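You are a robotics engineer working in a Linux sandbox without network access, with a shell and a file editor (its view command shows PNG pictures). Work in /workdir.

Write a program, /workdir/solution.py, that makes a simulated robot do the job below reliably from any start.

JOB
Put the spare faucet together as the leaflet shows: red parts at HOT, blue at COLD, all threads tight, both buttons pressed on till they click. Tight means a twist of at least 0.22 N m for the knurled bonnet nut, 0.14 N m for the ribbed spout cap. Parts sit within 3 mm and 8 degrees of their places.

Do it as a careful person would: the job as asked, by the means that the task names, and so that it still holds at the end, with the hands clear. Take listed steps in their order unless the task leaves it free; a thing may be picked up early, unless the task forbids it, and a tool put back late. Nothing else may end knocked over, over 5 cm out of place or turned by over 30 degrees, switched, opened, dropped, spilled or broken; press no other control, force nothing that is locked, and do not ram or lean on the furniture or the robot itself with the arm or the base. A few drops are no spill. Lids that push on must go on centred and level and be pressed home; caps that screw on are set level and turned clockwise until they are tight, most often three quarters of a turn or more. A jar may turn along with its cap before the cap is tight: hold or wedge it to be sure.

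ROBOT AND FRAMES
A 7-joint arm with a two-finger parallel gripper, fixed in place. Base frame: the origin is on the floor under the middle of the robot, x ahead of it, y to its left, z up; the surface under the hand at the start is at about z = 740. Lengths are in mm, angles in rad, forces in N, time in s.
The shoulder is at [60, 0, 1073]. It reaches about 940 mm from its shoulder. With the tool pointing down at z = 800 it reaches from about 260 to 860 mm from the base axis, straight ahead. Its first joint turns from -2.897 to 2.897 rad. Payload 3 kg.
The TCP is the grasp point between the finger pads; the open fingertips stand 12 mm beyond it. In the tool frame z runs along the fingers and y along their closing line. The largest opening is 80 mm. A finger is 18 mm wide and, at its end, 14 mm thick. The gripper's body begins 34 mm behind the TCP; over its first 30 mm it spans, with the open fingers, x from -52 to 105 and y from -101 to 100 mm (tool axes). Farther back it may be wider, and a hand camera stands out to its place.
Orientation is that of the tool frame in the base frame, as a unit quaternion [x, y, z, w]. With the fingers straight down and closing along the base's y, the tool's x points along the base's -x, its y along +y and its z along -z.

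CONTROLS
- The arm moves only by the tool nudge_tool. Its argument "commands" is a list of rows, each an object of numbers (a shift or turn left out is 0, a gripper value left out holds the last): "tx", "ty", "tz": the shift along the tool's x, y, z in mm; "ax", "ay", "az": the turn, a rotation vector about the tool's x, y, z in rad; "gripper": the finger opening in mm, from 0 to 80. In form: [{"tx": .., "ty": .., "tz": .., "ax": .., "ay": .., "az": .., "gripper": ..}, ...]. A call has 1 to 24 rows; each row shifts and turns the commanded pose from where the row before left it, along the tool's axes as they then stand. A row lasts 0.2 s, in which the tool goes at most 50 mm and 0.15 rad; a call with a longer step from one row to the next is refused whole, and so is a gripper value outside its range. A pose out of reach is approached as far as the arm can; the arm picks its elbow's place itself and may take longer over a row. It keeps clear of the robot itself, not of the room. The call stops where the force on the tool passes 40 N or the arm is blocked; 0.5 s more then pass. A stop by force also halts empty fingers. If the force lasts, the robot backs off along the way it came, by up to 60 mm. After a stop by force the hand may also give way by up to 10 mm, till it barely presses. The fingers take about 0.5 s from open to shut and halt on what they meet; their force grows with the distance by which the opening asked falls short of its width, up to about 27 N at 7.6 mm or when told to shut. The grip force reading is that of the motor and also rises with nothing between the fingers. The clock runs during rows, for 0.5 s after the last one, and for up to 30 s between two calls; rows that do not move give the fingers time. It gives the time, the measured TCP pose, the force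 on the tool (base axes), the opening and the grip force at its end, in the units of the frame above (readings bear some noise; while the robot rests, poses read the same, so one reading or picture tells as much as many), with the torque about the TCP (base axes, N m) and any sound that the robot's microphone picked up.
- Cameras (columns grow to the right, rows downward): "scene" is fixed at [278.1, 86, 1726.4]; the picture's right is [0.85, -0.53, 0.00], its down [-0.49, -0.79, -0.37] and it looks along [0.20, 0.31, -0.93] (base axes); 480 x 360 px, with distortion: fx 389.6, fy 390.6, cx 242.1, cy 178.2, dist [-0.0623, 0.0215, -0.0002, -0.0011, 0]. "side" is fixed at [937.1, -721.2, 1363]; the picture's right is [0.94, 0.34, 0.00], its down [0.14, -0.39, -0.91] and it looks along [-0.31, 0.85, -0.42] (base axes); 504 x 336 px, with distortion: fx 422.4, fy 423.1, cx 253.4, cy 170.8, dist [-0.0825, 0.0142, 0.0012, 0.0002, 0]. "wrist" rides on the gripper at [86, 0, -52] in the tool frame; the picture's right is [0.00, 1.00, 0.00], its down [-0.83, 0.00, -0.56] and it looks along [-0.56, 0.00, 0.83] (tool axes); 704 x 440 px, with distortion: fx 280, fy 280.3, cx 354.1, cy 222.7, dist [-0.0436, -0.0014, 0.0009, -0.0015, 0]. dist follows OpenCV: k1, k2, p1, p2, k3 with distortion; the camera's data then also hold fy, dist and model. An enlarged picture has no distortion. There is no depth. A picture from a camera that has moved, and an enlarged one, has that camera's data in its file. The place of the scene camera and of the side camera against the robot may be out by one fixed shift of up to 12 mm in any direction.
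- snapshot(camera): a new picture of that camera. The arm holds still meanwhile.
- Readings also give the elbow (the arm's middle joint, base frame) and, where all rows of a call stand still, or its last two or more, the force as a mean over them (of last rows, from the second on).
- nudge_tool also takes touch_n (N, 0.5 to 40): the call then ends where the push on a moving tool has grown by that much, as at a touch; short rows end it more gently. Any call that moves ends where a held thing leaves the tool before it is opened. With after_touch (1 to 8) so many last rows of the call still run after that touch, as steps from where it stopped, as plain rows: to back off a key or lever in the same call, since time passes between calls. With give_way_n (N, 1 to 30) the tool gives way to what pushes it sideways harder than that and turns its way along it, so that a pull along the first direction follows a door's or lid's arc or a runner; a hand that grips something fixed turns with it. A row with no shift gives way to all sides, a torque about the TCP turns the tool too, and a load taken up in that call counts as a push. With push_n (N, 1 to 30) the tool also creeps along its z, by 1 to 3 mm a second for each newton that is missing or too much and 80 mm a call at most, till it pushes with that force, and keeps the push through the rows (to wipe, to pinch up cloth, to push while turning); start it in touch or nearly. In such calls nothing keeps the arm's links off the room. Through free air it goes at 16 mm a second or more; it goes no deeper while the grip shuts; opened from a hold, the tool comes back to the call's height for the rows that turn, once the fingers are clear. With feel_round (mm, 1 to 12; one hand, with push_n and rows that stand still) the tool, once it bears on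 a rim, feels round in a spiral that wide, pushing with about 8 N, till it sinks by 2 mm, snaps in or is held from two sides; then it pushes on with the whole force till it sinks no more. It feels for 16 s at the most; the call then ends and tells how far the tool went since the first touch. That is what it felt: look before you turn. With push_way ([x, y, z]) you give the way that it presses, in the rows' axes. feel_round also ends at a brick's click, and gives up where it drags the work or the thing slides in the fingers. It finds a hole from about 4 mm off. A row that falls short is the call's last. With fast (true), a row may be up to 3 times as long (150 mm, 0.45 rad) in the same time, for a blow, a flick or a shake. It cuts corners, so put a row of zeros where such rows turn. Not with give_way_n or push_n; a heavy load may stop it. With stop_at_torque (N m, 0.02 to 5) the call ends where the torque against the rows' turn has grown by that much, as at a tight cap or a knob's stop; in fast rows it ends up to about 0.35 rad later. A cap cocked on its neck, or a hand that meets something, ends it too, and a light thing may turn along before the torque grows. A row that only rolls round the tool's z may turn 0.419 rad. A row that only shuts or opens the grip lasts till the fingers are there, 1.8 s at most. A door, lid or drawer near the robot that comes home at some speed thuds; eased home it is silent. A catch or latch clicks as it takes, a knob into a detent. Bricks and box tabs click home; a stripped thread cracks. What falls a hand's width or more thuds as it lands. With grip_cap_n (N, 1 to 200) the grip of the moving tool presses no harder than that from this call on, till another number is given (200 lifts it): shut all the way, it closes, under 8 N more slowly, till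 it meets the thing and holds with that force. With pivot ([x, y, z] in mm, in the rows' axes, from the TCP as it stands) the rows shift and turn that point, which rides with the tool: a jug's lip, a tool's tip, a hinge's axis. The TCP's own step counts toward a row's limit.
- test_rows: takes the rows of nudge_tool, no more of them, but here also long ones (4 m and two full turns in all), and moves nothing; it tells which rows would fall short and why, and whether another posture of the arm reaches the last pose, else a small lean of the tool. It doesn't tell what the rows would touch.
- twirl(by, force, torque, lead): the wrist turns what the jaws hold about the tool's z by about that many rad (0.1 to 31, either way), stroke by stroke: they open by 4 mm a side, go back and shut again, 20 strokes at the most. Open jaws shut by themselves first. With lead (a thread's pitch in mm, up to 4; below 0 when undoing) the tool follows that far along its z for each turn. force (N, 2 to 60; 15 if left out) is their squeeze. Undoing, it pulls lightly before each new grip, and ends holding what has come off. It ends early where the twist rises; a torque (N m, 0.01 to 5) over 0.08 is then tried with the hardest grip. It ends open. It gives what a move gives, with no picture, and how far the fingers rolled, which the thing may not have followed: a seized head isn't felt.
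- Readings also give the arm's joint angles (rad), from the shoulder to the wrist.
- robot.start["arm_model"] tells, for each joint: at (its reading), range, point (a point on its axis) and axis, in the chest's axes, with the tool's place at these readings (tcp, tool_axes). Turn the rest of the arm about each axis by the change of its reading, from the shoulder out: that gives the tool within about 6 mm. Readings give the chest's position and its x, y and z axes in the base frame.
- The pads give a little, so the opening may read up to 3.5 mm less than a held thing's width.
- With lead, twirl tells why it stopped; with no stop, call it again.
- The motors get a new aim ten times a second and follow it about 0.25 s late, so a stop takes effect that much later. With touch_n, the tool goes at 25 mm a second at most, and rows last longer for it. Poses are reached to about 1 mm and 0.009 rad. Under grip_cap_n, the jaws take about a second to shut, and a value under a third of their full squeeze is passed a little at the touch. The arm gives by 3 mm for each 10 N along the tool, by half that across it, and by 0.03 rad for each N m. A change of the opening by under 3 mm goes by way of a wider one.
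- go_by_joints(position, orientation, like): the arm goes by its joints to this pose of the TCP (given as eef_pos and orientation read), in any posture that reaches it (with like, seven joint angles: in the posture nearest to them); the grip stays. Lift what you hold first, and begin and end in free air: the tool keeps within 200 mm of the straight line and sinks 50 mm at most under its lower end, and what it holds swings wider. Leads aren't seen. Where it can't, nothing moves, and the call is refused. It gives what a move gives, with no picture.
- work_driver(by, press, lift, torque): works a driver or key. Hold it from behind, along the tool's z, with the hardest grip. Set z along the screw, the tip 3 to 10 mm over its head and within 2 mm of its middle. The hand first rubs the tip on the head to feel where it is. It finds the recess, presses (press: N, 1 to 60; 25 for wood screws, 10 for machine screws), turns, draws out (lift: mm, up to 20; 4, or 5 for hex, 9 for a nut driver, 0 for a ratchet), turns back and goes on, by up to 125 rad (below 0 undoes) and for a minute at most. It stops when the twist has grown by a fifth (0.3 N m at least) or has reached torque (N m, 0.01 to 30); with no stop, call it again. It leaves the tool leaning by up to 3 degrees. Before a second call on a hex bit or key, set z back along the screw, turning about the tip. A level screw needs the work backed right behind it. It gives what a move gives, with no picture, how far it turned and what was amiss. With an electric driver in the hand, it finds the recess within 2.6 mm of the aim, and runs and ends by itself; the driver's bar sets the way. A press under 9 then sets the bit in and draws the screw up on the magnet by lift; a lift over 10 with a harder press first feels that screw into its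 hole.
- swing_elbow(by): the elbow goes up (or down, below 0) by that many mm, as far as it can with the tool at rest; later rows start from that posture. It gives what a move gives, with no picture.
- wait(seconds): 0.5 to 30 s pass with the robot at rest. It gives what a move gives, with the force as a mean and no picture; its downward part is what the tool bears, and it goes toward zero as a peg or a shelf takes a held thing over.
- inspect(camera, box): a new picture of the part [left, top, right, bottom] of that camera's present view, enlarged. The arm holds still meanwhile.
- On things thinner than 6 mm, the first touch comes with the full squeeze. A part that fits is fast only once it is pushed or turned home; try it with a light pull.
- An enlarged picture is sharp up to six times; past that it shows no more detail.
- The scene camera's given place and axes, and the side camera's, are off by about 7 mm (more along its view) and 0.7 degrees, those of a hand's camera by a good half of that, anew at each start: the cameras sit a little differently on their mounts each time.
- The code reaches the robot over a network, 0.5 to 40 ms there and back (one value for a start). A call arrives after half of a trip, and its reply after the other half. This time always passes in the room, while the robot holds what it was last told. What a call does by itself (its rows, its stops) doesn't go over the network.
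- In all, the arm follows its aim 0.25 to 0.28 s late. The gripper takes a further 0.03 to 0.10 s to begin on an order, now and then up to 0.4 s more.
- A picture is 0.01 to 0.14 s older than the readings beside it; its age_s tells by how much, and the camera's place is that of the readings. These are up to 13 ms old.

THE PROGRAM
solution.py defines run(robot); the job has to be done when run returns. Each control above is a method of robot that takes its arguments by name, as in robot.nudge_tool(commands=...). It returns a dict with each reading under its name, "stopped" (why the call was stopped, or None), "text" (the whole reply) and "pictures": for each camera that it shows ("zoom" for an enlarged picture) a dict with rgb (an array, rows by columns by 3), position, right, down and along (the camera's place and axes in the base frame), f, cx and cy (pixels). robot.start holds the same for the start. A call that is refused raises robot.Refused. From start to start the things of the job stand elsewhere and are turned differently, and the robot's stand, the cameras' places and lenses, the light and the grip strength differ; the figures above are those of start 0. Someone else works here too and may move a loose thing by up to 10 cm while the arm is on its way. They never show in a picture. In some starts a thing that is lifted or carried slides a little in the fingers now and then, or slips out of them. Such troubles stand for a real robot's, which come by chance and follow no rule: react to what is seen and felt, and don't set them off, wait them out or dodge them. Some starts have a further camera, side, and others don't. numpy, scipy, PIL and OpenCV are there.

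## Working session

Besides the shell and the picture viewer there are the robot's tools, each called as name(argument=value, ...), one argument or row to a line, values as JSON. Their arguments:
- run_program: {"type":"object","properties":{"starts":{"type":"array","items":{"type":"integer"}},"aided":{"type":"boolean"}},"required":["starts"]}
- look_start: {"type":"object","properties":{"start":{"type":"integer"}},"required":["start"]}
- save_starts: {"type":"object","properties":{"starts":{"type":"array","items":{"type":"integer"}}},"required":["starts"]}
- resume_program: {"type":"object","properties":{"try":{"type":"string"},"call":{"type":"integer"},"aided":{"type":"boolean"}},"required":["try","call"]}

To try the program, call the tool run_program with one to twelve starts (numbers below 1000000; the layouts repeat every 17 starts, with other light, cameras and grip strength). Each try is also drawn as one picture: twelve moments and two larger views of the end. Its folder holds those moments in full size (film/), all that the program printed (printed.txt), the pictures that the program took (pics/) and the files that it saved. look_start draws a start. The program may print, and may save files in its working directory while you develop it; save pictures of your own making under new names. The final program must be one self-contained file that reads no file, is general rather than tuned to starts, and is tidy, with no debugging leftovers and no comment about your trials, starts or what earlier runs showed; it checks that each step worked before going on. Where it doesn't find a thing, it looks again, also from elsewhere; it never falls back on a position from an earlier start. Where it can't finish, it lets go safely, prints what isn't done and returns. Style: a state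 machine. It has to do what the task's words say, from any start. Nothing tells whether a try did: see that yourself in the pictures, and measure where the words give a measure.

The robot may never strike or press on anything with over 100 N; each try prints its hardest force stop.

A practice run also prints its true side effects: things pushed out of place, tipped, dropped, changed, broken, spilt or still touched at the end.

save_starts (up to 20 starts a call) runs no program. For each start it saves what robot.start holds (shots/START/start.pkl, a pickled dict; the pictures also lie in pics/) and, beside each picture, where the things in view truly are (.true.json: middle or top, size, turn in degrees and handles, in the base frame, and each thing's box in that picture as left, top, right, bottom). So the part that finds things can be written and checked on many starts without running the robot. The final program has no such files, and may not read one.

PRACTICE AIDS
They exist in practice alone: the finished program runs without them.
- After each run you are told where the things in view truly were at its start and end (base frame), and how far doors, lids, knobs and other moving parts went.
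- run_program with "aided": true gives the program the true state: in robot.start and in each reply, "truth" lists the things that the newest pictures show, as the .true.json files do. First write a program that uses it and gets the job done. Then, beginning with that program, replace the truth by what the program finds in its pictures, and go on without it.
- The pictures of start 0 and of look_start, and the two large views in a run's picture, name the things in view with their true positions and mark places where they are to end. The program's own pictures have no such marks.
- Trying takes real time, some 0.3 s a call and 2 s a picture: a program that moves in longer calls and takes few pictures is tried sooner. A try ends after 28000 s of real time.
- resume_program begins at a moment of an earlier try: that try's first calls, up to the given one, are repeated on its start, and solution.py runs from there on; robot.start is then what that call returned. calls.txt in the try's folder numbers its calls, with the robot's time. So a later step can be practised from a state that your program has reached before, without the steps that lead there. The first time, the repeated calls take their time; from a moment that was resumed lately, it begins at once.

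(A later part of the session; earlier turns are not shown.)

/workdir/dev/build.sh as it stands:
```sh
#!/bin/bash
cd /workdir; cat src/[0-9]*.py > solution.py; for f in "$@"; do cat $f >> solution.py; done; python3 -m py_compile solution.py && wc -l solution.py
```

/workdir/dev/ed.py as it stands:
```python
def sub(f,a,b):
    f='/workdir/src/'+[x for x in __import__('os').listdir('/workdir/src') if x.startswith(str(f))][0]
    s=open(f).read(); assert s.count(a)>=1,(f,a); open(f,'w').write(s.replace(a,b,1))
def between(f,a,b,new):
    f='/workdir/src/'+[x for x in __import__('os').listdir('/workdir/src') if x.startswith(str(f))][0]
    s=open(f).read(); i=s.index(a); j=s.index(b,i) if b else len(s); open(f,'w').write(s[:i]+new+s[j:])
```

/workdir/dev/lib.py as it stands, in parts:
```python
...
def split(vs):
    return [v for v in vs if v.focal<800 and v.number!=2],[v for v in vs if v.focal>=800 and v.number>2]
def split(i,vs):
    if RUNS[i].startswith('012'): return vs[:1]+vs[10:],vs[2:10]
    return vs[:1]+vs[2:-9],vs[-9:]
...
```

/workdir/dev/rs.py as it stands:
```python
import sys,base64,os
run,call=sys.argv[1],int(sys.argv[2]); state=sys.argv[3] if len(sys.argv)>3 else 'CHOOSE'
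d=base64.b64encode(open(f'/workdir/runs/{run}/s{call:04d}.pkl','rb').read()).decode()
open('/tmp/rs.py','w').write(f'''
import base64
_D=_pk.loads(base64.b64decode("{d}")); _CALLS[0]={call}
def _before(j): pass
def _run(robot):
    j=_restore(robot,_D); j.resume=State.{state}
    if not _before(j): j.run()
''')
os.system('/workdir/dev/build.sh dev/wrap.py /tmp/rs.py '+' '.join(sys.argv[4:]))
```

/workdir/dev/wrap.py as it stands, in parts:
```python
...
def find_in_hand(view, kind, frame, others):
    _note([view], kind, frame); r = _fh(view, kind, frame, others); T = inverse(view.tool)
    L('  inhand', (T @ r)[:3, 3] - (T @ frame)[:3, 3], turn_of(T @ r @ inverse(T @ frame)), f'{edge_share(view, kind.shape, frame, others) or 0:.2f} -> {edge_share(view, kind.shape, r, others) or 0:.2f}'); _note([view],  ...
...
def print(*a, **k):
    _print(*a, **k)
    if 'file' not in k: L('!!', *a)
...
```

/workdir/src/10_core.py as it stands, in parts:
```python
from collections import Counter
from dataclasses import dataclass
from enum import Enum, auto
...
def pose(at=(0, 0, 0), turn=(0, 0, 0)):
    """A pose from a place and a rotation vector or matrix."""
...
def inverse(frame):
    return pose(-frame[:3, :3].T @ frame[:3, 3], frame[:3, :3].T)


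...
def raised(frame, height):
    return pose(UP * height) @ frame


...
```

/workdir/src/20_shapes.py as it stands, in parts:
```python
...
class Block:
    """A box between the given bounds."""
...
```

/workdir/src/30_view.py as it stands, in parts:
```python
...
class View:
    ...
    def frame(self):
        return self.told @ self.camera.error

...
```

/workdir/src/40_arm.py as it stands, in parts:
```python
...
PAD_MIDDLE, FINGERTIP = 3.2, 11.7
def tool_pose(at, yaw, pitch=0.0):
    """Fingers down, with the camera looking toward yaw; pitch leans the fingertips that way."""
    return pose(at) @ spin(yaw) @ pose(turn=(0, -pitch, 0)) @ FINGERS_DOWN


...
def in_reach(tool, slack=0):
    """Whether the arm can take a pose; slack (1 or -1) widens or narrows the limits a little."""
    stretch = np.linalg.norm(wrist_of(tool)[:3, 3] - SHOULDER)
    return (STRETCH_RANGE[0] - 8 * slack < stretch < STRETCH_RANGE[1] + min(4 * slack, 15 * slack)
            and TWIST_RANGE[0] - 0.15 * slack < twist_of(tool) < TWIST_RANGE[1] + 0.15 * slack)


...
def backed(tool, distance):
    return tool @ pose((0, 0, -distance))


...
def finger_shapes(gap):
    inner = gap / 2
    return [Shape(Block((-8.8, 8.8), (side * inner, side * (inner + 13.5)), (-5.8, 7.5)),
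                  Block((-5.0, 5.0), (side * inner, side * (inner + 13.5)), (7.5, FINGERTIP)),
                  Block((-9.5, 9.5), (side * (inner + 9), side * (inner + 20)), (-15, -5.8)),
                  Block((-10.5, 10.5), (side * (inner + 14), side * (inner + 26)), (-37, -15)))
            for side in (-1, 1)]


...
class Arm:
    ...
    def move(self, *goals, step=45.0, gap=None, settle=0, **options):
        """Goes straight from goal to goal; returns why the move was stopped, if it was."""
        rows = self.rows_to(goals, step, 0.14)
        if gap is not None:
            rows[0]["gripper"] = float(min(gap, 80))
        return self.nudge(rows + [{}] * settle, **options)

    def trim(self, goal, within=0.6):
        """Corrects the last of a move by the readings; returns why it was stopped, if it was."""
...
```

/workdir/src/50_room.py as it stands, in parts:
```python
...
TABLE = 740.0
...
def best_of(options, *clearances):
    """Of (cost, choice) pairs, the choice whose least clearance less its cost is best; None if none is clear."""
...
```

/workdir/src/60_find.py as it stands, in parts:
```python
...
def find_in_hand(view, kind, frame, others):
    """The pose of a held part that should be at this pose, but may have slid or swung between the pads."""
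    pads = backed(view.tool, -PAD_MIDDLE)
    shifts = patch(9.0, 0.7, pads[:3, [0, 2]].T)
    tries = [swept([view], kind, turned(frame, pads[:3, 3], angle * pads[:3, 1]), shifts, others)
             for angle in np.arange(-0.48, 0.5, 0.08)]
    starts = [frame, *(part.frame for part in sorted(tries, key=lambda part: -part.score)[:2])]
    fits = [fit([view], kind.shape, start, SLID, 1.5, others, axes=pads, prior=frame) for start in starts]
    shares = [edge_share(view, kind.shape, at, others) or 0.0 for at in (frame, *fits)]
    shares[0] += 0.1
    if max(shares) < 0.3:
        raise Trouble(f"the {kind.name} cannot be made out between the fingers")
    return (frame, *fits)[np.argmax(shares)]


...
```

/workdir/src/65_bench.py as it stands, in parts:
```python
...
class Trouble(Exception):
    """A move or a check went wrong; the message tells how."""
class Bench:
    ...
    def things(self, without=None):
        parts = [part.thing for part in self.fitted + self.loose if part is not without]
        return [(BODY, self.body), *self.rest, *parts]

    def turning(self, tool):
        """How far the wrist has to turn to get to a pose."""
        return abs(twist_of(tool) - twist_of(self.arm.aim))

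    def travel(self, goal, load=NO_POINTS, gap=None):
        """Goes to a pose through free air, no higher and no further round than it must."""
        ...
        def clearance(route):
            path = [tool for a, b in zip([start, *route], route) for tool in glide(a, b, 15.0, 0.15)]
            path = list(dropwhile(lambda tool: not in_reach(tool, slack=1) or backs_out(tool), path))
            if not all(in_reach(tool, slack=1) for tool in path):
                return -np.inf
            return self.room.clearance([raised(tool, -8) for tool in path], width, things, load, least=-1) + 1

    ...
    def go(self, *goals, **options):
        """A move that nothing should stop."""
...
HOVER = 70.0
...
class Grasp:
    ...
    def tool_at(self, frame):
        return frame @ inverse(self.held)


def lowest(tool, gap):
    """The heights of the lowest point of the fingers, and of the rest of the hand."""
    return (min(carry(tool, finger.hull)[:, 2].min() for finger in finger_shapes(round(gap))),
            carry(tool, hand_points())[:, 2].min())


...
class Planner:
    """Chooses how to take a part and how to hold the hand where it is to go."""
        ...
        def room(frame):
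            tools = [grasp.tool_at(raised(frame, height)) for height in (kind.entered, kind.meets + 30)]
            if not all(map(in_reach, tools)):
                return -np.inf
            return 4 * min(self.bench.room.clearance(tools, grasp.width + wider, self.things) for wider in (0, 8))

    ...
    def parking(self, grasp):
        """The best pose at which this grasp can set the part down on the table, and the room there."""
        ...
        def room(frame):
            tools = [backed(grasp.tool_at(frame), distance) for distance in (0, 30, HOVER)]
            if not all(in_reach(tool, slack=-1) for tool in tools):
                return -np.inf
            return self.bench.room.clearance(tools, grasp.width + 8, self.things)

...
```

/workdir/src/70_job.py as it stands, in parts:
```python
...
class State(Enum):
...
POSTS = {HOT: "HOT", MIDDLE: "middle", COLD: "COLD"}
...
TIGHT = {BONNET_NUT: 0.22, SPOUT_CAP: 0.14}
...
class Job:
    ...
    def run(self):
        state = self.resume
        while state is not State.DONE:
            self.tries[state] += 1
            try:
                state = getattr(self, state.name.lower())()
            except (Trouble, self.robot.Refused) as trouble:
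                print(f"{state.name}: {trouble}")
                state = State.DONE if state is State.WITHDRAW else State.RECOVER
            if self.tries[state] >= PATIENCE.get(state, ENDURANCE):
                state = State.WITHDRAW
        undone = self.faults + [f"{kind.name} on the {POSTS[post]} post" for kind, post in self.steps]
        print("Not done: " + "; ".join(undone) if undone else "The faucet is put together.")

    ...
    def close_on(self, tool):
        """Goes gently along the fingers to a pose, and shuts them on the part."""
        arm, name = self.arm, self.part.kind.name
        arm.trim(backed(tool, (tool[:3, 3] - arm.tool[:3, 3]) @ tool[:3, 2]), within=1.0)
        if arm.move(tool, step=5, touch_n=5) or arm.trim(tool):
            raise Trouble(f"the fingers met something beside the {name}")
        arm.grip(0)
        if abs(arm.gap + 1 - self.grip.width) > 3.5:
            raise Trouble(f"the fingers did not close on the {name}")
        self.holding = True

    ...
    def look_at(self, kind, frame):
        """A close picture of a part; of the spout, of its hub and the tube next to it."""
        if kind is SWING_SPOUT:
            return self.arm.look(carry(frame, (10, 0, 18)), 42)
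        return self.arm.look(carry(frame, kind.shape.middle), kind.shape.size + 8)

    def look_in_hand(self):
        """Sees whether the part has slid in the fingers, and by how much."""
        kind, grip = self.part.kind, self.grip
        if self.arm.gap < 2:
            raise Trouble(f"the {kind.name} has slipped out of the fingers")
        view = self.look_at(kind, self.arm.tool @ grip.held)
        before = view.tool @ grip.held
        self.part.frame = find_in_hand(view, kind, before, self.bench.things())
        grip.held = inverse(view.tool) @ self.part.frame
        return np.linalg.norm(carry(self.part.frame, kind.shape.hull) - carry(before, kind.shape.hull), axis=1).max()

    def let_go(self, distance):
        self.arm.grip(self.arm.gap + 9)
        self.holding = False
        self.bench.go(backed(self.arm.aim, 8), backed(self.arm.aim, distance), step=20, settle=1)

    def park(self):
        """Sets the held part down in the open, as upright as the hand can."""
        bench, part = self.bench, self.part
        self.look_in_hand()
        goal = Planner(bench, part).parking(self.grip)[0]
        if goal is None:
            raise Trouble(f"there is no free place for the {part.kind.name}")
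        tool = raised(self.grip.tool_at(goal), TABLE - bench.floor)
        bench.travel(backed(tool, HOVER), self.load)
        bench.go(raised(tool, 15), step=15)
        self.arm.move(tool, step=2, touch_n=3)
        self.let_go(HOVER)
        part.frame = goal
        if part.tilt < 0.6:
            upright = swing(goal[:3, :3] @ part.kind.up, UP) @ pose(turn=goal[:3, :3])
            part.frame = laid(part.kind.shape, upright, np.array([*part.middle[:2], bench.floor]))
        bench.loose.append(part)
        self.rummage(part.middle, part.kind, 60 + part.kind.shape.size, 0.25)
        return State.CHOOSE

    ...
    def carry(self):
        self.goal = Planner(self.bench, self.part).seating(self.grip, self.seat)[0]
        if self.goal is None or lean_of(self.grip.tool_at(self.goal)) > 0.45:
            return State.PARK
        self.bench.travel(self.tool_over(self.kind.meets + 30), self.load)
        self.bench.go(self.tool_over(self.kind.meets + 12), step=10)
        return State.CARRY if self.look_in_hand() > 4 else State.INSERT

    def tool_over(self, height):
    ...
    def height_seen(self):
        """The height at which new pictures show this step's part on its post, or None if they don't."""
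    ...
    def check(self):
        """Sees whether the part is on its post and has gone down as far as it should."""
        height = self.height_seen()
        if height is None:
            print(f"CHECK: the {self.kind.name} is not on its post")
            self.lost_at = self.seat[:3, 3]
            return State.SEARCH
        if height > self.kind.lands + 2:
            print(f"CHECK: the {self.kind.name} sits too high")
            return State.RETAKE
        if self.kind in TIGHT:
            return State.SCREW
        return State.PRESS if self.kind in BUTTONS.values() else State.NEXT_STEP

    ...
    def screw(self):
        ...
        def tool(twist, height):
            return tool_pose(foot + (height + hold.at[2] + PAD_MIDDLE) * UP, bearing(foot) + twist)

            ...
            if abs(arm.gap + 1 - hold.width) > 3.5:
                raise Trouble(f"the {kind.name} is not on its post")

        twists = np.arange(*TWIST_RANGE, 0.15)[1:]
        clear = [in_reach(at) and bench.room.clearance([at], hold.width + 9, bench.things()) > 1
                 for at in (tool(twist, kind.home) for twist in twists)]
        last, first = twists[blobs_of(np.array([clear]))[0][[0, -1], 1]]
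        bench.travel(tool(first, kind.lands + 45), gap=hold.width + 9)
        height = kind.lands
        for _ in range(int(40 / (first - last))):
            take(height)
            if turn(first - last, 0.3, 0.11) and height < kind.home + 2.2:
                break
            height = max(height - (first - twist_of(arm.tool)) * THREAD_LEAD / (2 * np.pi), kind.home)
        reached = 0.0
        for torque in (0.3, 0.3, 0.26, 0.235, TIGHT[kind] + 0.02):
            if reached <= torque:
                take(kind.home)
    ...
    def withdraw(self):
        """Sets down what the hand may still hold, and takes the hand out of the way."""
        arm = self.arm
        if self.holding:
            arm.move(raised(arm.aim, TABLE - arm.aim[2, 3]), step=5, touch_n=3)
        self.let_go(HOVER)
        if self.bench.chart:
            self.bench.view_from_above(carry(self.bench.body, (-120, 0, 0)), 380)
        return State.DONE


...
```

```bash
cd /workdir; sed -n 705,724p runs/020_start13/log.txt | cut -c1-200; echo; grep -n "" runs/020_start1/log.txt | sed -n 835,1010p | grep -v "stock\|look_round" | grep -v "g79\.\|g80\." | cut -c1-190
```

```text
    t741 n10  p[501.8, -338.4, 887.1] e[ 0.33  2.25 -0.28] j3 0.3 yaw-0.55 lean0.37 F[0.3, 0.5, -0.7] Mz0.0 g79.9/0.0  
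  pic 121 by look_round
    t743 n7  p[493.5, -383.9, 886.3] e[ 0.58 -0.08 -1.08] j3 0.9 yaw0.15 lean0.37 F[0.3, 1.8, 0.5] Mz-0.02 g79.9/0.0  
    t744 n0 {'by': 300} p[493.9, -383.4, 885.9] e[ 0.98  0.42 -1.48] j3 0.6 yaw0.15 lean0.38 F[-1.4, -0.6, 0.1] Mz0.03 g79.9/0.0  
  pic 122 by look_round
  again acrylic knob [-0.05  1.13  0.  ] 0.66
  => part acrylic knob [ 556.27 -372.83  740.51] yaw33.6 tilt0.0 h0.0 score 0.66 TRUE d[-0.73 -0.83  0.51] {'size': [44.0, 44.0, 22.0], 'yaw': -56.0, 'tilt': 0, 'foot_top_z': [740.0, 762.0]}
  cpu 4
PLAN acrylic knob call469
  => held [ 4.42  0.   14.59] [-0.46  0.   -0.89] 58 parks
  cpu 5
APPROACH acrylic knob call469
    t751 n3  p[521.8, -374.2, 816.3] e[ 0.22  0.78 -1.45] j3 0.6 yaw0.06 lean0.48 F[-1.2, 0.4, -0.1] Mz0.0 g58.1/0.0  
    t752 n0 {'by': 300} p[521.7, -374.1, 816.2] e[ 0.12  0.88 -1.55] j3 0.5 yaw0.06 lean0.48 F[-0.6, 0.1, 0.5] Mz0.0 g58.1/0.0  
    t754 n3  p[538.5, -373.2, 784.6] e[ 0.34  0.75 -0.86] j3 0.5 yaw0.06 lean0.47 F[0.7, -0.5, -0.4] Mz0.02 g58.1/0.0  
  pic 123 by look_at
GRASP acrylic knob call473
    t756 n7 {'touch_n': 5} p[553.2, -373.9, 755.0] e[-0.34 -0.9   0.01] j3 0.5 yaw0.06 lean0.47 F[-2.2, -0.2, 1.8] Mz-0.07 g58.1/0.1  stopped in row 7: the force on the tool passed its limit at 40 N (
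!! GRASP: the fingers met something beside the acrylic knob
RECOVER acrylic knob call474

835:  again nylon ring [-0.08 -0.19  0.  ] 0.81
836:  => part nylon ring [336.06 465.3  740.46] yaw-0.2 tilt0.0 h0.0 score 0.81 TRUE d[0.06 0.3  0.96] {'size': [34.0, 34.0, 9.0], 'yaw': 46.0, 'tilt': 0, 'foot_top_z': [740.0, 749.0]}
837:PLAN nylon ring call561
838:  cpu 8
839:LOCATE nylon ring call561
846:  again spout [-0.04 -0.53 -0.15] 0.82
847:  => part spout [235.03 392.46 766.46] yaw31.8 tilt89.8 h26.0 score 0.82 TRUE d[ 0.44 -0.87 -0.37] {'size': [34.0, 180.0, 67.0], 'yaw': -148.0, 'tilt': 90, 'foot_top_z': [732.0, 786.0]}
848:PLAN nylon ring call567
849:  => held [65.54 -7.07 10.93] [-0.34  0.8  -0.5 ] 32 parks
850:  cpu 3
851:APPROACH nylon ring call567
852:    t907 n11  p[241.3, 476.9, 826.1] e[-0.81  0.03 -1.34] j3 0.2 yaw0.93 lean0.53 F[0.2, 0.6, 0.3] Mz-0.02 g31.8/0.0  
853:    t908 n4  p[258.6, 458.7, 783.4] e[-0.75 -0.17 -1.34] j3 0.1 yaw0.92 lean0.53 F[0.1, 0.1, -0.4] Mz-0.02 g31.8/0.0  
854:  pic 149 by look_at
855:GRASP nylon ring call570
856:    t909 n1  p[258.9, 458.6, 783.6] e[-0.65 -0.07 -0.2 ] j3 0.1 yaw0.93 lean0.53 F[0.3, -0.6, 0.0] Mz0.0 g31.8/0.1  
857:    t911 n4 {'touch_n': 5} p[266.5, 451.8, 766.3] e[-0.02  0.41 -0.23] j3 0.1 yaw0.93 lean0.53 F[0.4, -0.1, -0.1] Mz-0.02 g31.9/0.0  stopped in row 4: the force on the tool changed by as
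858:!! GRASP: the fingers met something beside the spout
859:RECOVER nylon ring call572
860:    t912 n0 {'seconds': 0.5} p[266.4, 451.8, 766.3] e[-0.1  0.   0. ] j3 0.1 yaw0.93 lean0.53 F[0.1, 0.0, 0.6] Mz0.01 g31.9/0.1  
861:    t913 n1  p[267.6, 450.6, 768.6] e[ 1.1 -1.2  2.3] j3 0.1 yaw0.93 lean0.53 F[1.8, -4.6, 6.3] Mz-0.02 g39.8/0.2  
862:    t917 n21 {'touch_n': 15} p[231.5, 487.4, 853.8] e[-0.09 -0.67  1.1 ] j3 0.2 yaw0.93 lean0.53 F[-0.2, -0.2, 0.2] Mz-0.01 g40.9/0.1  
863:CHOOSE nylon ring call575
864:LOCATE nylon ring call575
872:  again nylon ring [0.05 0.07 0.  ] 0.83
873:  => part nylon ring [336.11 465.37 740.46] yaw0.9 tilt0.0 h0.0 score 0.83 TRUE d[0.11 0.37 0.96] {'size': [34.0, 34.0, 9.0], 'yaw': 46.0, 'tilt': 0, 'foot_top_z': [740.0, 749.0]}
874:PLAN nylon ring call582
875:  cpu 7
876:LOCATE nylon ring call582
883:  again spout [ 0.06  0.26 -0.38] 0.81
884:  => part spout [235.07 392.73 766.04] yaw31.7 tilt89.2 h25.6 score 0.81 TRUE d[ 0.51 -0.61 -0.75] {'size': [34.0, 180.0, 67.0], 'yaw': -148.0, 'tilt': 90, 'foot_top_z': [732.0, 786.0]}
885:PLAN nylon ring call588
886:  => held [-65.5    7.02  11.39] [ 0.34 -0.79 -0.51] 32 parks
887:  cpu 3
888:APPROACH nylon ring call588
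889:    t957 n24  p[249.1, 471.8, 858.2] e[ 0.48 -0.62  0.91] j3 0.4 yaw2.83 lean0.37 F[-0.2, 0.2, 0.2] Mz0.03 g32.6/0.1  
890:    t959 n11  p[241.8, 476.1, 828.6] e[-0.21 -1.16  1.16] j3 0.5 yaw4.07 lean0.53 F[0.2, 0.7, 0.4] Mz-0.05 g32.6/0.1  
891:    t960 n0 {'by': 300} p[242.0, 476.2, 828.5] e[-0.01 -1.06  1.06] j3 0.4 yaw4.07 lean0.53 F[-0.9, 0.6, -0.1] Mz0.01 g32.6/0.2  
892:    t962 n4  p[260.1, 457.8, 785.7] e[ 0.7  -1.3   1.32] j3 0.3 yaw4.07 lean0.53 F[0.1, -0.6, -0.2] Mz-0.02 g32.6/0.1  
893:  pic 156 by look_at
894:GRASP nylon ring call593
895:    t963 n1  p[258.3, 459.4, 784.6] e[-0.81 -0.   -0.03] j3 0.3 yaw4.07 lean0.53 F[0.2, 0.1, -0.4] Mz0.01 g32.6/0.1  
896:    t965 n5 {'touch_n': 5} p[265.2, 452.4, 766.6] e[-1.22  0.63  0.07] j3 0.3 yaw4.07 lean0.53 F[-0.3, 0.5, -0.4] Mz0.04 g32.6/0.0  stopped in row 5: the force on the tool changed by as 
897:!! GRASP: the fingers met something beside the spout
898:RECOVER nylon ring call595
899:    t966 n0 {'seconds': 0.5} p[265.2, 452.4, 766.6] e[0. 0. 0.] j3 0.3 yaw4.07 lean0.53 F[-0.4, 0.9, -0.2] Mz0.04 g32.6/0.1  
900:    t966 n1  p[266.2, 452.1, 768.6] e[ 1.  -0.3  2. ] j3 0.3 yaw4.07 lean0.53 F[2.5, -3.1, 6.7] Mz-0.03 g40.7/0.1  
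901:    t971 n21 {'touch_n': 15} p[229.7, 489.2, 854.8] e[-0.77  0.2   1.86] j3 0.4 yaw4.07 lean0.53 F[0.0, 0.7, 0.1] Mz-0.02 g41.5/0.0  
902:CHOOSE nylon ring call598
903:LOCATE nylon ring call598
910:  again nylon ring [-0.02 -0.04  0.  ] 0.81
911:  => part nylon ring [336.09 465.32 740.46] yaw1.0 tilt0.0 h0.0 score 0.81 TRUE d[0.09 0.32 0.96] {'size': [34.0, 34.0, 9.0], 'yaw': 46.0, 'tilt': 0, 'foot_top_z': [740.0, 749.0]}
912:PLAN nylon ring call604
913:  cpu 8
914:LOCATE nylon ring call604
921:  again spout [0.11 0.11 0.21] 0.78
922:  => part spout [235.2  392.83 766.22] yaw31.8 tilt89.1 h25.8 score 0.78 TRUE d[ 0.62 -0.5  -0.54] {'size': [34.0, 180.0, 67.0], 'yaw': -148.0, 'tilt': 90, 'foot_top_z': [732.0, 786.0]}
923:PLAN nylon ring call610
924:  => held [97.35 -7.02 12.19] [-0.34  0.79 -0.51] 25 parks
925:  cpu 3
926:APPROACH nylon ring call610
927:    t1008 n23  p[262.3, 502.8, 826.1] e[0.86 0.18 0.4 ] j3 -0.5 yaw0.93 lean0.53 F[-0.3, -0.6, -0.1] Mz-0.02 g24.5/0.1  
928:    t1009 n0 {'by': 300} p[262.3, 502.9, 826.2] e[0.86 0.28 0.5 ] j3 -0.4 yaw0.93 lean0.53 F[0.2, -0.2, -0.1] Mz-0.02 g24.5/0.0  
929:    t1011 n4  p[278.9, 484.1, 782.6] e[-0.44  0.17  1.23] j3 -0.4 yaw0.93 lean0.53 F[-0.5, 0.4, 0.9] Mz-0.04 g24.5/0.1  
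930:  pic 163 by look_at
931:GRASP nylon ring call614
932:    t1012 n4 {'touch_n': 5} p[286.1, 477.9, 766.7] e[0.25 0.76 1.91] j3 -0.4 yaw0.93 lean0.53 F[-0.1, 0.3, -0.2] Mz0.03 g24.5/0.0  
933:    t1013 n1  p[285.2, 477.7, 764.7] e[-0.65  0.56 -0.09] j3 -0.4 yaw0.93 lean0.53 F[-0.4, -0.1, 0.3] Mz0.02 g24.5/0.0  
934:    t1014 n1  p[286.4, 476.8, 764.7] e[ 0.55 -0.34 -0.09] j3 -0.3 yaw0.93 lean0.53 F[0.1, -0.1, 0.3] Mz0.02 g24.5/0.2  
935:    t1014 n1  p[286.4, 476.8, 764.6] e[ 0.55 -0.34 -0.19] j3 -0.3 yaw0.93 lean0.53 F[-0.4, 0.6, -0.2] Mz0.01 g16.0/39.5  
936:  pic 164 by look_at
937:    t1016 n4  p[262.1, 501.4, 824.7] e[ 0.66 -1.22 -0.54] j3 -0.3 yaw0.93 lean0.53 F[-0.1, 0.1, -1.7] Mz-0.01 g16.1/39.2  
938:  => held [97.42 -6.64 12.04] [-0.34  0.79 -0.51] 25 parks
939:PARK nylon ring call620
940:  pic 165 by look_at
941:  inhand [0. 0. 0.] [0. 0. 0.] 0.70 -> 0.70
942:    t1019 n11  p[192.3, 551.9, 832.5] e[ 0.05 -0.53 -0.55] j3 0.6 yaw0.94 lean0.64 F[0.3, -0.4, -2.0] Mz-0.03 g16.1/39.6  
943:    t1020 n0 {'by': 300} p[192.0, 552.1, 832.8] e[-0.25 -0.33 -0.25] j3 0.4 yaw0.94 lean0.64 F[-0.1, 0.2, -1.2] Mz0.0 g16.1/38.8  
944:    t1022 n4  p[163.4, 581.9, 791.9] e[ 0.09 -0.48  0.12] j3 0.4 yaw0.94 lean0.64 F[0.1, 1.2, -1.2] Mz0.02 g16.1/38.9  
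945:    t1024 n8 {'touch_n': 3} p[164.1, 581.2, 776.2] e[ 0.79 -1.18 -0.58] j3 0.4 yaw0.94 lean0.64 F[-0.1, 0.7, -1.9] Mz0.02 g16.1/39.2  
946:    t1025 n1  p[164.4, 581.2, 777.0] e[ 1.09 -1.18  0.22] j3 0.4 yaw0.94 lean0.64 F[0.6, 0.7, -0.7] Mz-0.01 g25.4/0.3  
947:    t1026 n6  p[192.2, 551.4, 833.0] e[-0.05 -1.03 -0.05] j3 0.4 yaw0.94 lean0.64 F[-0.4, 0.4, -0.3] Mz0.01 g24.7/0.0  
954:  body [392.39 540.85 740.46] yaw45.0 tilt0.0 err [-2.64  5.14 -4.46] clutter 18 leaflets 1 rest 1
958:  cpu 11
959:CHOOSE nylon ring call633
960:LOCATE nylon ring call633
968:  again nylon ring [ 0.13 -0.88  0.  ] 0.85
969:  => part nylon ring [336.03 465.28 740.46] yaw0.4 tilt0.0 h0.0 score 0.85 TRUE d[0.03 0.28 0.96] {'size': [34.0, 34.0, 9.0], 'yaw': 46.0, 'tilt': 0, 'foot_top_z': [740.0, 749.0]}
970:PLAN nylon ring call640
971:  => held [97.42 -6.64 12.04] [-0.34  0.79 -0.51] 25 parks
972:LOCATE nylon ring call640
979:  again spout cap [ 3.63 -6.73  0.  ] 0.29
980:  => part spout cap [329.06 473.24 740.46] yaw-0.0 tilt0.0 h-0.0 score 0.60 TRUE d[ -40.94 -203.76    0.21] {'size': [34.0, 34.0, 23.0], 'yaw': -57.0, 'tilt': 0, 'foot_top_z': [740.0, 76
981:SEARCH nylon ring call646
988:  body [392.39 540.85 740.46] yaw45.0 tilt0.0 err [-2.64  5.14 -4.46] clutter 14 leaflets 1 rest 1
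992:  cpu 3
993:CHOOSE nylon ring call652
994:LOCATE nylon ring call652
1002:  again nylon ring [-0.09 -0.17  0.  ] 0.84
1003:  => part nylon ring [336.12 465.28 740.46] yaw0.3 tilt0.0 h0.0 score 0.84 TRUE d[0.12 0.28 0.96] {'size': [34.0, 34.0, 9.0], 'yaw': 46.0, 'tilt': 0, 'foot_top_z': [740.0, 749.0]}
1004:PLAN nylon ring call659
1005:  => held [ 0.  0. 14.] [ 0.  0. -1.] 48 
1006:APPROACH nylon ring call659
1007:    t1097 n21  p[337.0, 467.2, 823.2] e[ 0.88  1.92 -1.26] j3 0.1 yaw1.05 lean0.00 F[0.5, -0.1, -0.7] Mz-0.01 g47.7/0.1  
1008:    t1098 n4  p[337.6, 465.5, 767.2] e[ 1.48  0.22 -1.96] j3 0.1 yaw1.05 lean0.00 F[0.2, -0.7, 0.2] Mz-0.03 g47.7/0.1  
1009:  pic 181 by look_at
1010:GRASP nylon ring call662
```

```bash
cd /workdir; cat > /tmp/x.py <<'E'
def _before(j):
    b=j.bench; arm=j.arm
    for pitch,roll,gap in ((0,0,50),(0.47,0,58),(0.7,0,58),(1.0,0,58),(0.8,0.3,20),(0.8,-0.3,20),(0,0.35,32),(0,0.7,20),(0,-0.7,20),(0.35,0.7,20),(-0.35,-0.7,20),(-0.5,0,40),(-1.1,0,40)):
        opts=[]
        for x in np.arange(360,520,20):
            for y in np.arange(40,300,20):
                for yaw in np.arange(12)*np.pi/6:
                    t=tool_pose((x,y,0),yaw,pitch)@pose(turn=(roll,0,0)); t=raised(t,TABLE-min(lowest(t,gap)))
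                    if in_reach(t,-1) and in_reach(raised(t,90),-1): opts.append((b.turning(t)*0.5,t))
        t=best_of(opts,lambda t:b.room.clearance([raised(t,4),raised(t,40)],gap,b.things()+b.room.clutter)-3)
        if t is None: print(pitch,roll,'none'); continue
        try:
            b.travel(raised(t,90),gap=gap); b.go(raised(t,20),step=15)
            s=arm.move(raised(t,-12),step=0.8,touch_n=4); arm.call('wait',seconds=0.5); m0=np.array(arm.reply['moment']); f0=np.array(arm.reply['force']); lo=np.array(lowest(arm.tool,arm.gap))-TABLE
            arm.move(raised(arm.aim,-1.5),step=0.8,settle=3); f=np.array(arm.reply['force'])-f0; m=np.array(arm.reply['moment'])-m0
            r=np.cross(f,m)/(f@f)*1000; r=r+f*(TABLE-arm.tool[2,3]-r[2])/f[2]
            print(pitch,roll,'tips,hand',lo.round(1),'F',f.round(1),'at',(arm.tool[:3,:3].T@r).round(0))
            b.go(raised(t,90),step=15)
        except Trouble as e: print(pitch,roll,e)
    return True
E
python3 dev/rs.py 020_start2 362 CHOOSE /tmp/x.py
```

```text
2367 solution.py
```

resume_program(
  try="020_start2",
  call=362,
)

```text
start 2: the program ran to its end; ended at 888 s after 101 calls; force stops 0; side effects: none; picture: runs/024_start2/film.png
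truly, at the start (base frame, mm): rubber seat middle [286.0, 323.0, 745.0], turned 61.0 degrees; red cartridge middle [480.0, 3.0, 763.0], turned -1.0 degrees; chrome bell middle [730.0, 579.0, 757.0], turned 117.0 degrees; acrylic knob middle [484.0, 580.0, 751.0], turned 58.0 degrees; rubber seat middle [684.0, 208.0, 745.0], turned 107.0 degrees; blue cartridge middle [673.0, 409.0, 763.0], turned 20.0 degrees; chrome bell middle [527.0, 61.0, 757.0], turned -74.0 degrees; acrylic knob middle [327.0, 16.0, 751.0], turned 28.0 degrees; brass diverter middle [293.0, 251.0, 755.0], turned -15.0 degrees; nylon ring middle [315.0, 549.0, 744.0], turned -67.0 degrees; swing spout middle [344.0, 481.0, 761.0], turned -98.0 degrees; knurled bonnet nut middle [291.0, 198.0, 747.0], turned 70.0 degrees; red button middle [652.0, 549.0, 747.0], turned -77.0 degrees; knurled bonnet nut middle [434.0, 223.0, 747.0], turned -139.0 degrees; blue button middle [463.0, 113.0, 747.0], turned 172.0 degrees; ribbed spout cap middle [378.0, 154.0, 751.0], turned 175.0 degrees
truly, at the end (base frame, mm): red cartridge middle [560.0, 406.0, 817.0], turned 99.0 degrees; chrome bell middle [730.0, 579.0, 757.0], turned 117.0 degrees; acrylic knob middle [484.0, 580.0, 751.0], turned 58.0 degrees; blue cartridge middle [560.0, 204.0, 817.0], turned -1.0 degrees; chrome bell middle [561.0, 406.0, 801.0], turned -44.0 degrees; acrylic knob middle [355.0, 87.0, 751.0], turned 29.0 degrees; brass diverter middle [293.0, 251.0, 755.0], turned -15.0 degrees; nylon ring middle [315.0, 549.0, 744.0], turned -67.0 degrees; swing spout middle [344.0, 481.0, 761.0], turned -98.0 degrees; red button middle [652.0, 549.0, 747.0], turned -77.0 degrees; knurled bonnet nut middle [560.0, 203.0, 806.0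], turned -164.0 degrees; blue button middle [463.0, 113.0, 747.0], turned 172.0 degrees; ribbed spout cap middle [378.0, 154.0, 751.0], turned 175.0 degrees; impeller cap middle [440.0, -65.0, 745.0], turned -90.0 degrees; thrust ring middle [365.0, -70.0, 745.0], turned -90.0 degrees; pump impeller middle [430.0, -140.0, 750.0], turned -90.0 degrees
0 0 tips,hand [ 0.7 47.8] F [-2.2 -1.   6.3] at [-3. 16. 12.]
0.47 0 tips,hand [2.4 7.8] F [ 1.  -0.4  1.7] at [17. 45.  8.]
0.7 0 tips,hand [11.7 -6.7] F [1.6 0.6 3.3] at [ 83.  11. -39.]
1.0 0 tips,hand [42.6 -5.1] F [0.7 0.2 3.8] at [ 90.  -6. -40.]
0.8 0.3 tips,hand [21.4 -6.5] F [1.5 0.6 2.5] at [108.   3. -60.]
0.8 -0.3 tips,hand [22.6 -6.4] F [0.9 0.9 2.7] at [ 92.  32. -32.]
0 0.35 tips,hand [ 0.8 20.4] F [-0.7 -1.1  4.4] at [ 3. 31. 12.]
0 0.7 tips,hand [ 9.2 -4.6] F [ 0.6 -0.2  2.9] at [  1.  96. -37.]
0 -0.7 tips,hand [ 9.2 -4.2] F [-1.4  0.1  2.3] at [   4. -130.  -65.]
0.35 0.7 tips,hand [ 9.6 -7.9] F [-0.3 -0.3  1.4] at [ 43.  84. -43.]
-0.35 -0.7 tips,hand [10.9 -7.1] F [0.  2.4 2. ] at [ -0. -99. -34.]
-0.5 0 tips,hand [ 2.4 24.4] F [-1.8 -0.8  6.9] at [ -4. -16.  15.]
-1.1 0 tips,hand [14.7 -2.7] F [-2.2  0.7  2.2] at [-55. -43. -51.]
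real 314s cpu 104s pics 0 MB 100
```

```bash
cd /workdir; cat > dev/hs.py <<'E'
import re,glob,sys,collections
D=collections.defaultdict(list)
for p in sys.argv[1:]:
  for f in sorted(glob.glob(f'/workdir/runs/{p}_*/log.txt')):
    st=None
    for l in open(f):
        if re.match('[A-Z_]+ ',l): st=l.split()[0]
        m=re.match(r'  => part (.*?) \[.* h(\S+) score (\S+)',l)
        if m and st!='LOCATE': D[st,m[1].replace('red ','').replace('blue ','')].append((float(m[2]),float(m[3])))
        m=re.match(r'  again (.*?) \[.*\] (\S+)',l)
        if m: D[st,m[1].replace('red ','').replace('blue ','')].append((0,float(m[2])))
for k,v in sorted(D.items()):
    h=sorted(x for x,_ in v); s=sorted(x for _,x in v); print(*k,len(v),*(('h',h[:2],h[len(h)//2],h[-3:]) if k[0]!='LOCATE' else ()),'s',s[:5],s[len(s)//2])
E
python3 dev/hs.py 019 020
```

```text
APPROACH acrylic knob 11 h [0, 0] 0 [0, 0, 0] s [0.02, 0.48, 0.51, 0.51, 0.54] 0.57
APPROACH bonnet nut 29 h [0, 0] 0 [0, 0, 0] s [0.13, 0.16, 0.16, 0.16, 0.17] 0.24
APPROACH button 8 h [0, 0] 0 [0, 0, 0] s [0.76, 0.76, 0.77, 0.77, 0.78] 0.78
APPROACH cartridge 14 h [0, 0] 0 [0, 0, 0] s [0.01, 0.01, 0.83, 0.84, 0.84] 0.84
APPROACH chrome bell 11 h [0, 0] 0 [0, 0, 0] s [0.55, 0.69, 0.69, 0.77, 0.78] 0.79
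APPROACH diverter 4 h [0, 0] 0 [0, 0, 0] s [0.76, 0.81, 0.81, 0.83] 0.81
APPROACH nylon ring 4 h [0, 0] 0 [0, 0, 0] s [0.82, 0.83, 0.84, 0.85] 0.84
APPROACH rubber seat 14 h [0, 0] 0 [0, 0, 0] s [0.01, 0.03, 0.73, 0.77, 0.81] 0.83
APPROACH spout 10 h [0, 0] 0 [0, 0, 0] s [0.82, 0.84, 0.86, 0.89, 0.92] 0.92
APPROACH spout cap 4 h [0, 0] 0 [0, 0, 0] s [0.87, 0.91, 0.93, 0.94] 0.93
CHECK acrylic knob 14 h [77.4, 77.6] 77.7 [78.1, 78.3, 78.5] s [0.43, 0.45, 0.5, 0.5, 0.52] 0.54
CHECK bonnet nut 19 h [63.0, 63.0] 63.3 [63.5, 63.5, 63.6] s [0.88, 0.89, 0.89, 0.9, 0.9] 0.91
CHECK button 14 h [93.5, 94.4] 95.0 [95.3, 95.3, 95.4] s [0.69, 0.71, 0.72, 0.72, 0.72] 0.73
CHECK cartridge 21 h [53.6, 53.6] 54.4 [54.9, 55.0, 55.0] s [0.63, 0.71, 0.72, 0.72, 0.73] 0.79
CHECK chrome bell 17 h [43.3, 43.5] 43.9 [44.5, 44.6, 44.6] s [0.63, 0.63, 0.65, 0.65, 0.68] 0.77
CHECK diverter 7 h [66.3, 66.8] 67.1 [67.4, 67.5, 67.5] s [0.63, 0.66, 0.66, 0.67, 0.7] 0.67
CHECK nylon ring 7 h [43.0, 43.1] 43.5 [43.5, 44.2, 44.4] s [0.77, 0.86, 0.87, 0.87, 0.89] 0.87
CHECK rubber seat 28 h [43.2, 43.7] 44.9 [46.2, 66.8, 68.2] s [0.43, 0.46, 0.62, 0.71, 0.72] 0.83
CHECK spout 7 h [53.0, 53.0] 53.1 [53.2, 53.3, 54.3] s [0.61, 0.63, 0.64, 0.79, 0.84] 0.79
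CHECK spout cap 7 h [88.4, 88.5] 88.6 [88.7, 88.7, 88.7] s [0.86, 0.87, 0.87, 0.9, 0.91] 0.9
LOCATE acrylic knob 20 s [0.31, 0.46, 0.46, 0.47, 0.47] 0.57
LOCATE bonnet nut 38 s [0.82, 0.86, 0.88, 0.89, 0.89] 0.93
LOCATE button 14 s [0.69, 0.7, 0.7, 0.7, 0.7] 0.73
LOCATE cartridge 34 s [0.0, 0.0, 0.72, 0.74, 0.75] 0.8
LOCATE chrome bell 27 s [0.62, 0.63, 0.66, 0.67, 0.67] 0.81
LOCATE diverter 7 s [0.79, 0.8, 0.81, 0.82, 0.83] 0.82
LOCATE nylon ring 11 s [0.77, 0.78, 0.8, 0.81, 0.81] 0.83
LOCATE rubber seat 31 s [0.05, 0.5, 0.51, 0.62, 0.72] 0.83
LOCATE spout 17 s [0.76, 0.78, 0.78, 0.8, 0.8] 0.84
LOCATE spout cap 8 s [0.29, 0.74, 0.83, 0.87, 0.89] 0.89
PRESS button 14 h [93.3, 93.4] 94.1 [94.7, 95.4, 95.4] s [0.67, 0.7, 0.72, 0.72, 0.72] 0.72
SCREW bonnet nut 19 h [58.1, 58.6] 58.7 [58.9, 58.9, 59.1] s [0.79, 0.89, 0.89, 0.89, 0.9] 0.9
SCREW spout cap 7 h [83.9, 84.0] 84.1 [84.3, 84.3, 84.4] s [0.88, 0.89, 0.9, 0.9, 0.9] 0.9
```

```bash
cd /workdir; python3 - <<'E'
exec(open('dev/ed.py').read())
sub(40,"""(inner + 13.5)), (-5.8, 7.5)),
                  Block((-5.0, 5.0), (side * inner, side * (inner + 13.5)), (7.5, FINGERTIP)),
""","""(inner + 13.5)), (-5.8, FINGERTIP)),
""")
sub(70,"""        if arm.move(tool, step=5, touch_n=5) or arm.trim(tool):
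            raise""","""        if not arm.move(tool, step=4, touch_n=5):
            arm.trim(tool)
        if np.linalg.norm(arm.tool[:3, 3] - tool[:3, 3]) > 2.5:
            raise""")
sub(70,"""            except (Trouble, self.robot.Refused) as trouble:
""","""            except Exception as trouble:  # also a refused call, or pictures that make no sense
""")
between(70,"    def park(self):","        part.frame = goal\n",'''    def set_down(self):
        """Sets the held part down in the open, as upright as the hand can; returns its pose there."""
        bench = self.bench
        goal = Planner(bench, self.part).parking(self.grip)[0]
        if goal is None:
            raise Trouble(f"there is no free place for the {self.part.kind.name}")
        tool = raised(self.grip.tool_at(goal), TABLE - bench.floor)
        bench.travel(backed(tool, HOVER), self.load)
        bench.go(raised(tool, 15), step=15)
        self.arm.move(tool, step=2, touch_n=3)
        self.let_go(HOVER)
        return goal

    def park(self):
        bench, part = self.bench, self.part
        self.look_in_hand()
        goal = self.set_down()
''')
between(70,"    def look_in_hand(self):","    def let_go(",'''    def look_in_hand(self):
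        """Sees how far the part has slid in the fingers; None if it cannot be made out there."""
        kind, grip = self.part.kind, self.grip
        if self.arm.gap < 2:
            raise Trouble(f"the {kind.name} has slipped out of the fingers")
        view = self.look_at(kind, self.arm.tool @ grip.held)
        before = view.tool @ grip.held
        now = find_in_hand(view, kind, before, self.bench.things())
        if now is None:
            return None
        self.part.frame, grip.held = now, inverse(view.tool) @ now
        return np.linalg.norm(carry(now, kind.shape.hull) - carry(before, kind.shape.hull), axis=1).max()

''')
sub(60,"""    if max(shares) < 0.3:
        raise Trouble(f"the {kind.name} cannot be made out between the fingers")
    return (frame, *fits)[np.argmax(shares)]
""","""    return (frame, *fits)[np.argmax(shares)] if max(shares) > 0.3 else None
""")
sub(60,'"""The pose of a held part that should be at this pose, but may have slid or swung between the pads."""','"""The pose of a held part that may have slid or swung between the pads; None if it is not seen."""')
sub(70,"""        return State.CARRY if self.look_in_hand() > 4 else State.INSERT
""","""        slid = self.look_in_hand()
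        return State.PARK if slid is None else State.CARRY if slid > 4 else State.INSERT
""")
sub(70,"""        if self.holding:
            arm.move(raised(arm.aim, TABLE - arm.aim[2, 3]), step=5, touch_n=3)
        self.let_go(HOVER)
""","""        if self.holding:
            with suppress(Trouble):
                self.set_down()
        if self.holding:
            arm.move(raised(arm.aim, TABLE - arm.aim[2, 3]), step=4, touch_n=3)
            self.let_go(HOVER)
""")
sub(10,"from dataclasses","from contextlib import suppress\nfrom dataclasses")
sub(70,"        height = kind.lands\n        for _ in range(int(40","        height = np.clip(self.part.frame[2, 3] - bench.floor, kind.home, kind.lands)\n        for _ in range(int(40")
sub(70,"""        self.height_seen()
        if reached < TIGHT[kind]:
            self.faults.append(f"the {kind.name} on the {POSTS[self.steps[0][1]]} post is not tight")
        return State.NEXT_STEP
""","""        return self.judge(reached >= TIGHT[kind], "is not tight")
""")
sub(70,"""        self.height_seen()
        if not arm.clicked:
            self.faults.append(f"the {kind.name} did not click")
        return State.NEXT_STEP
""","""        return self.judge(arm.clicked, "did not click")

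    def judge(self, felt, fault):
        \"\"\"Goes on if the part was felt to go home and is seen there; else tries again, and at last notes the fault.\"\"\"
        height = self.height_seen()
        if not felt or height is None or height > self.kind.home + 2.2:
            if self.tries[State.SCREW] + self.tries[State.PRESS] < 3:
                return State.CHECK
            self.faults.append(f"the {self.kind.name} on the {POSTS[self.steps[0][1]]} post {fault}")
        return State.NEXT_STEP
""")
E
sed -i 's/_note(\[view\], kind, frame); r = _fh(view, kind, frame, others); T = inverse(view.tool)/&\n    if r is None: return L("  inhand none")/' dev/wrap.py; dev/build.sh dev/wrap.py; rm -rf runs/*/pics
```

```text
2355 solution.py
```

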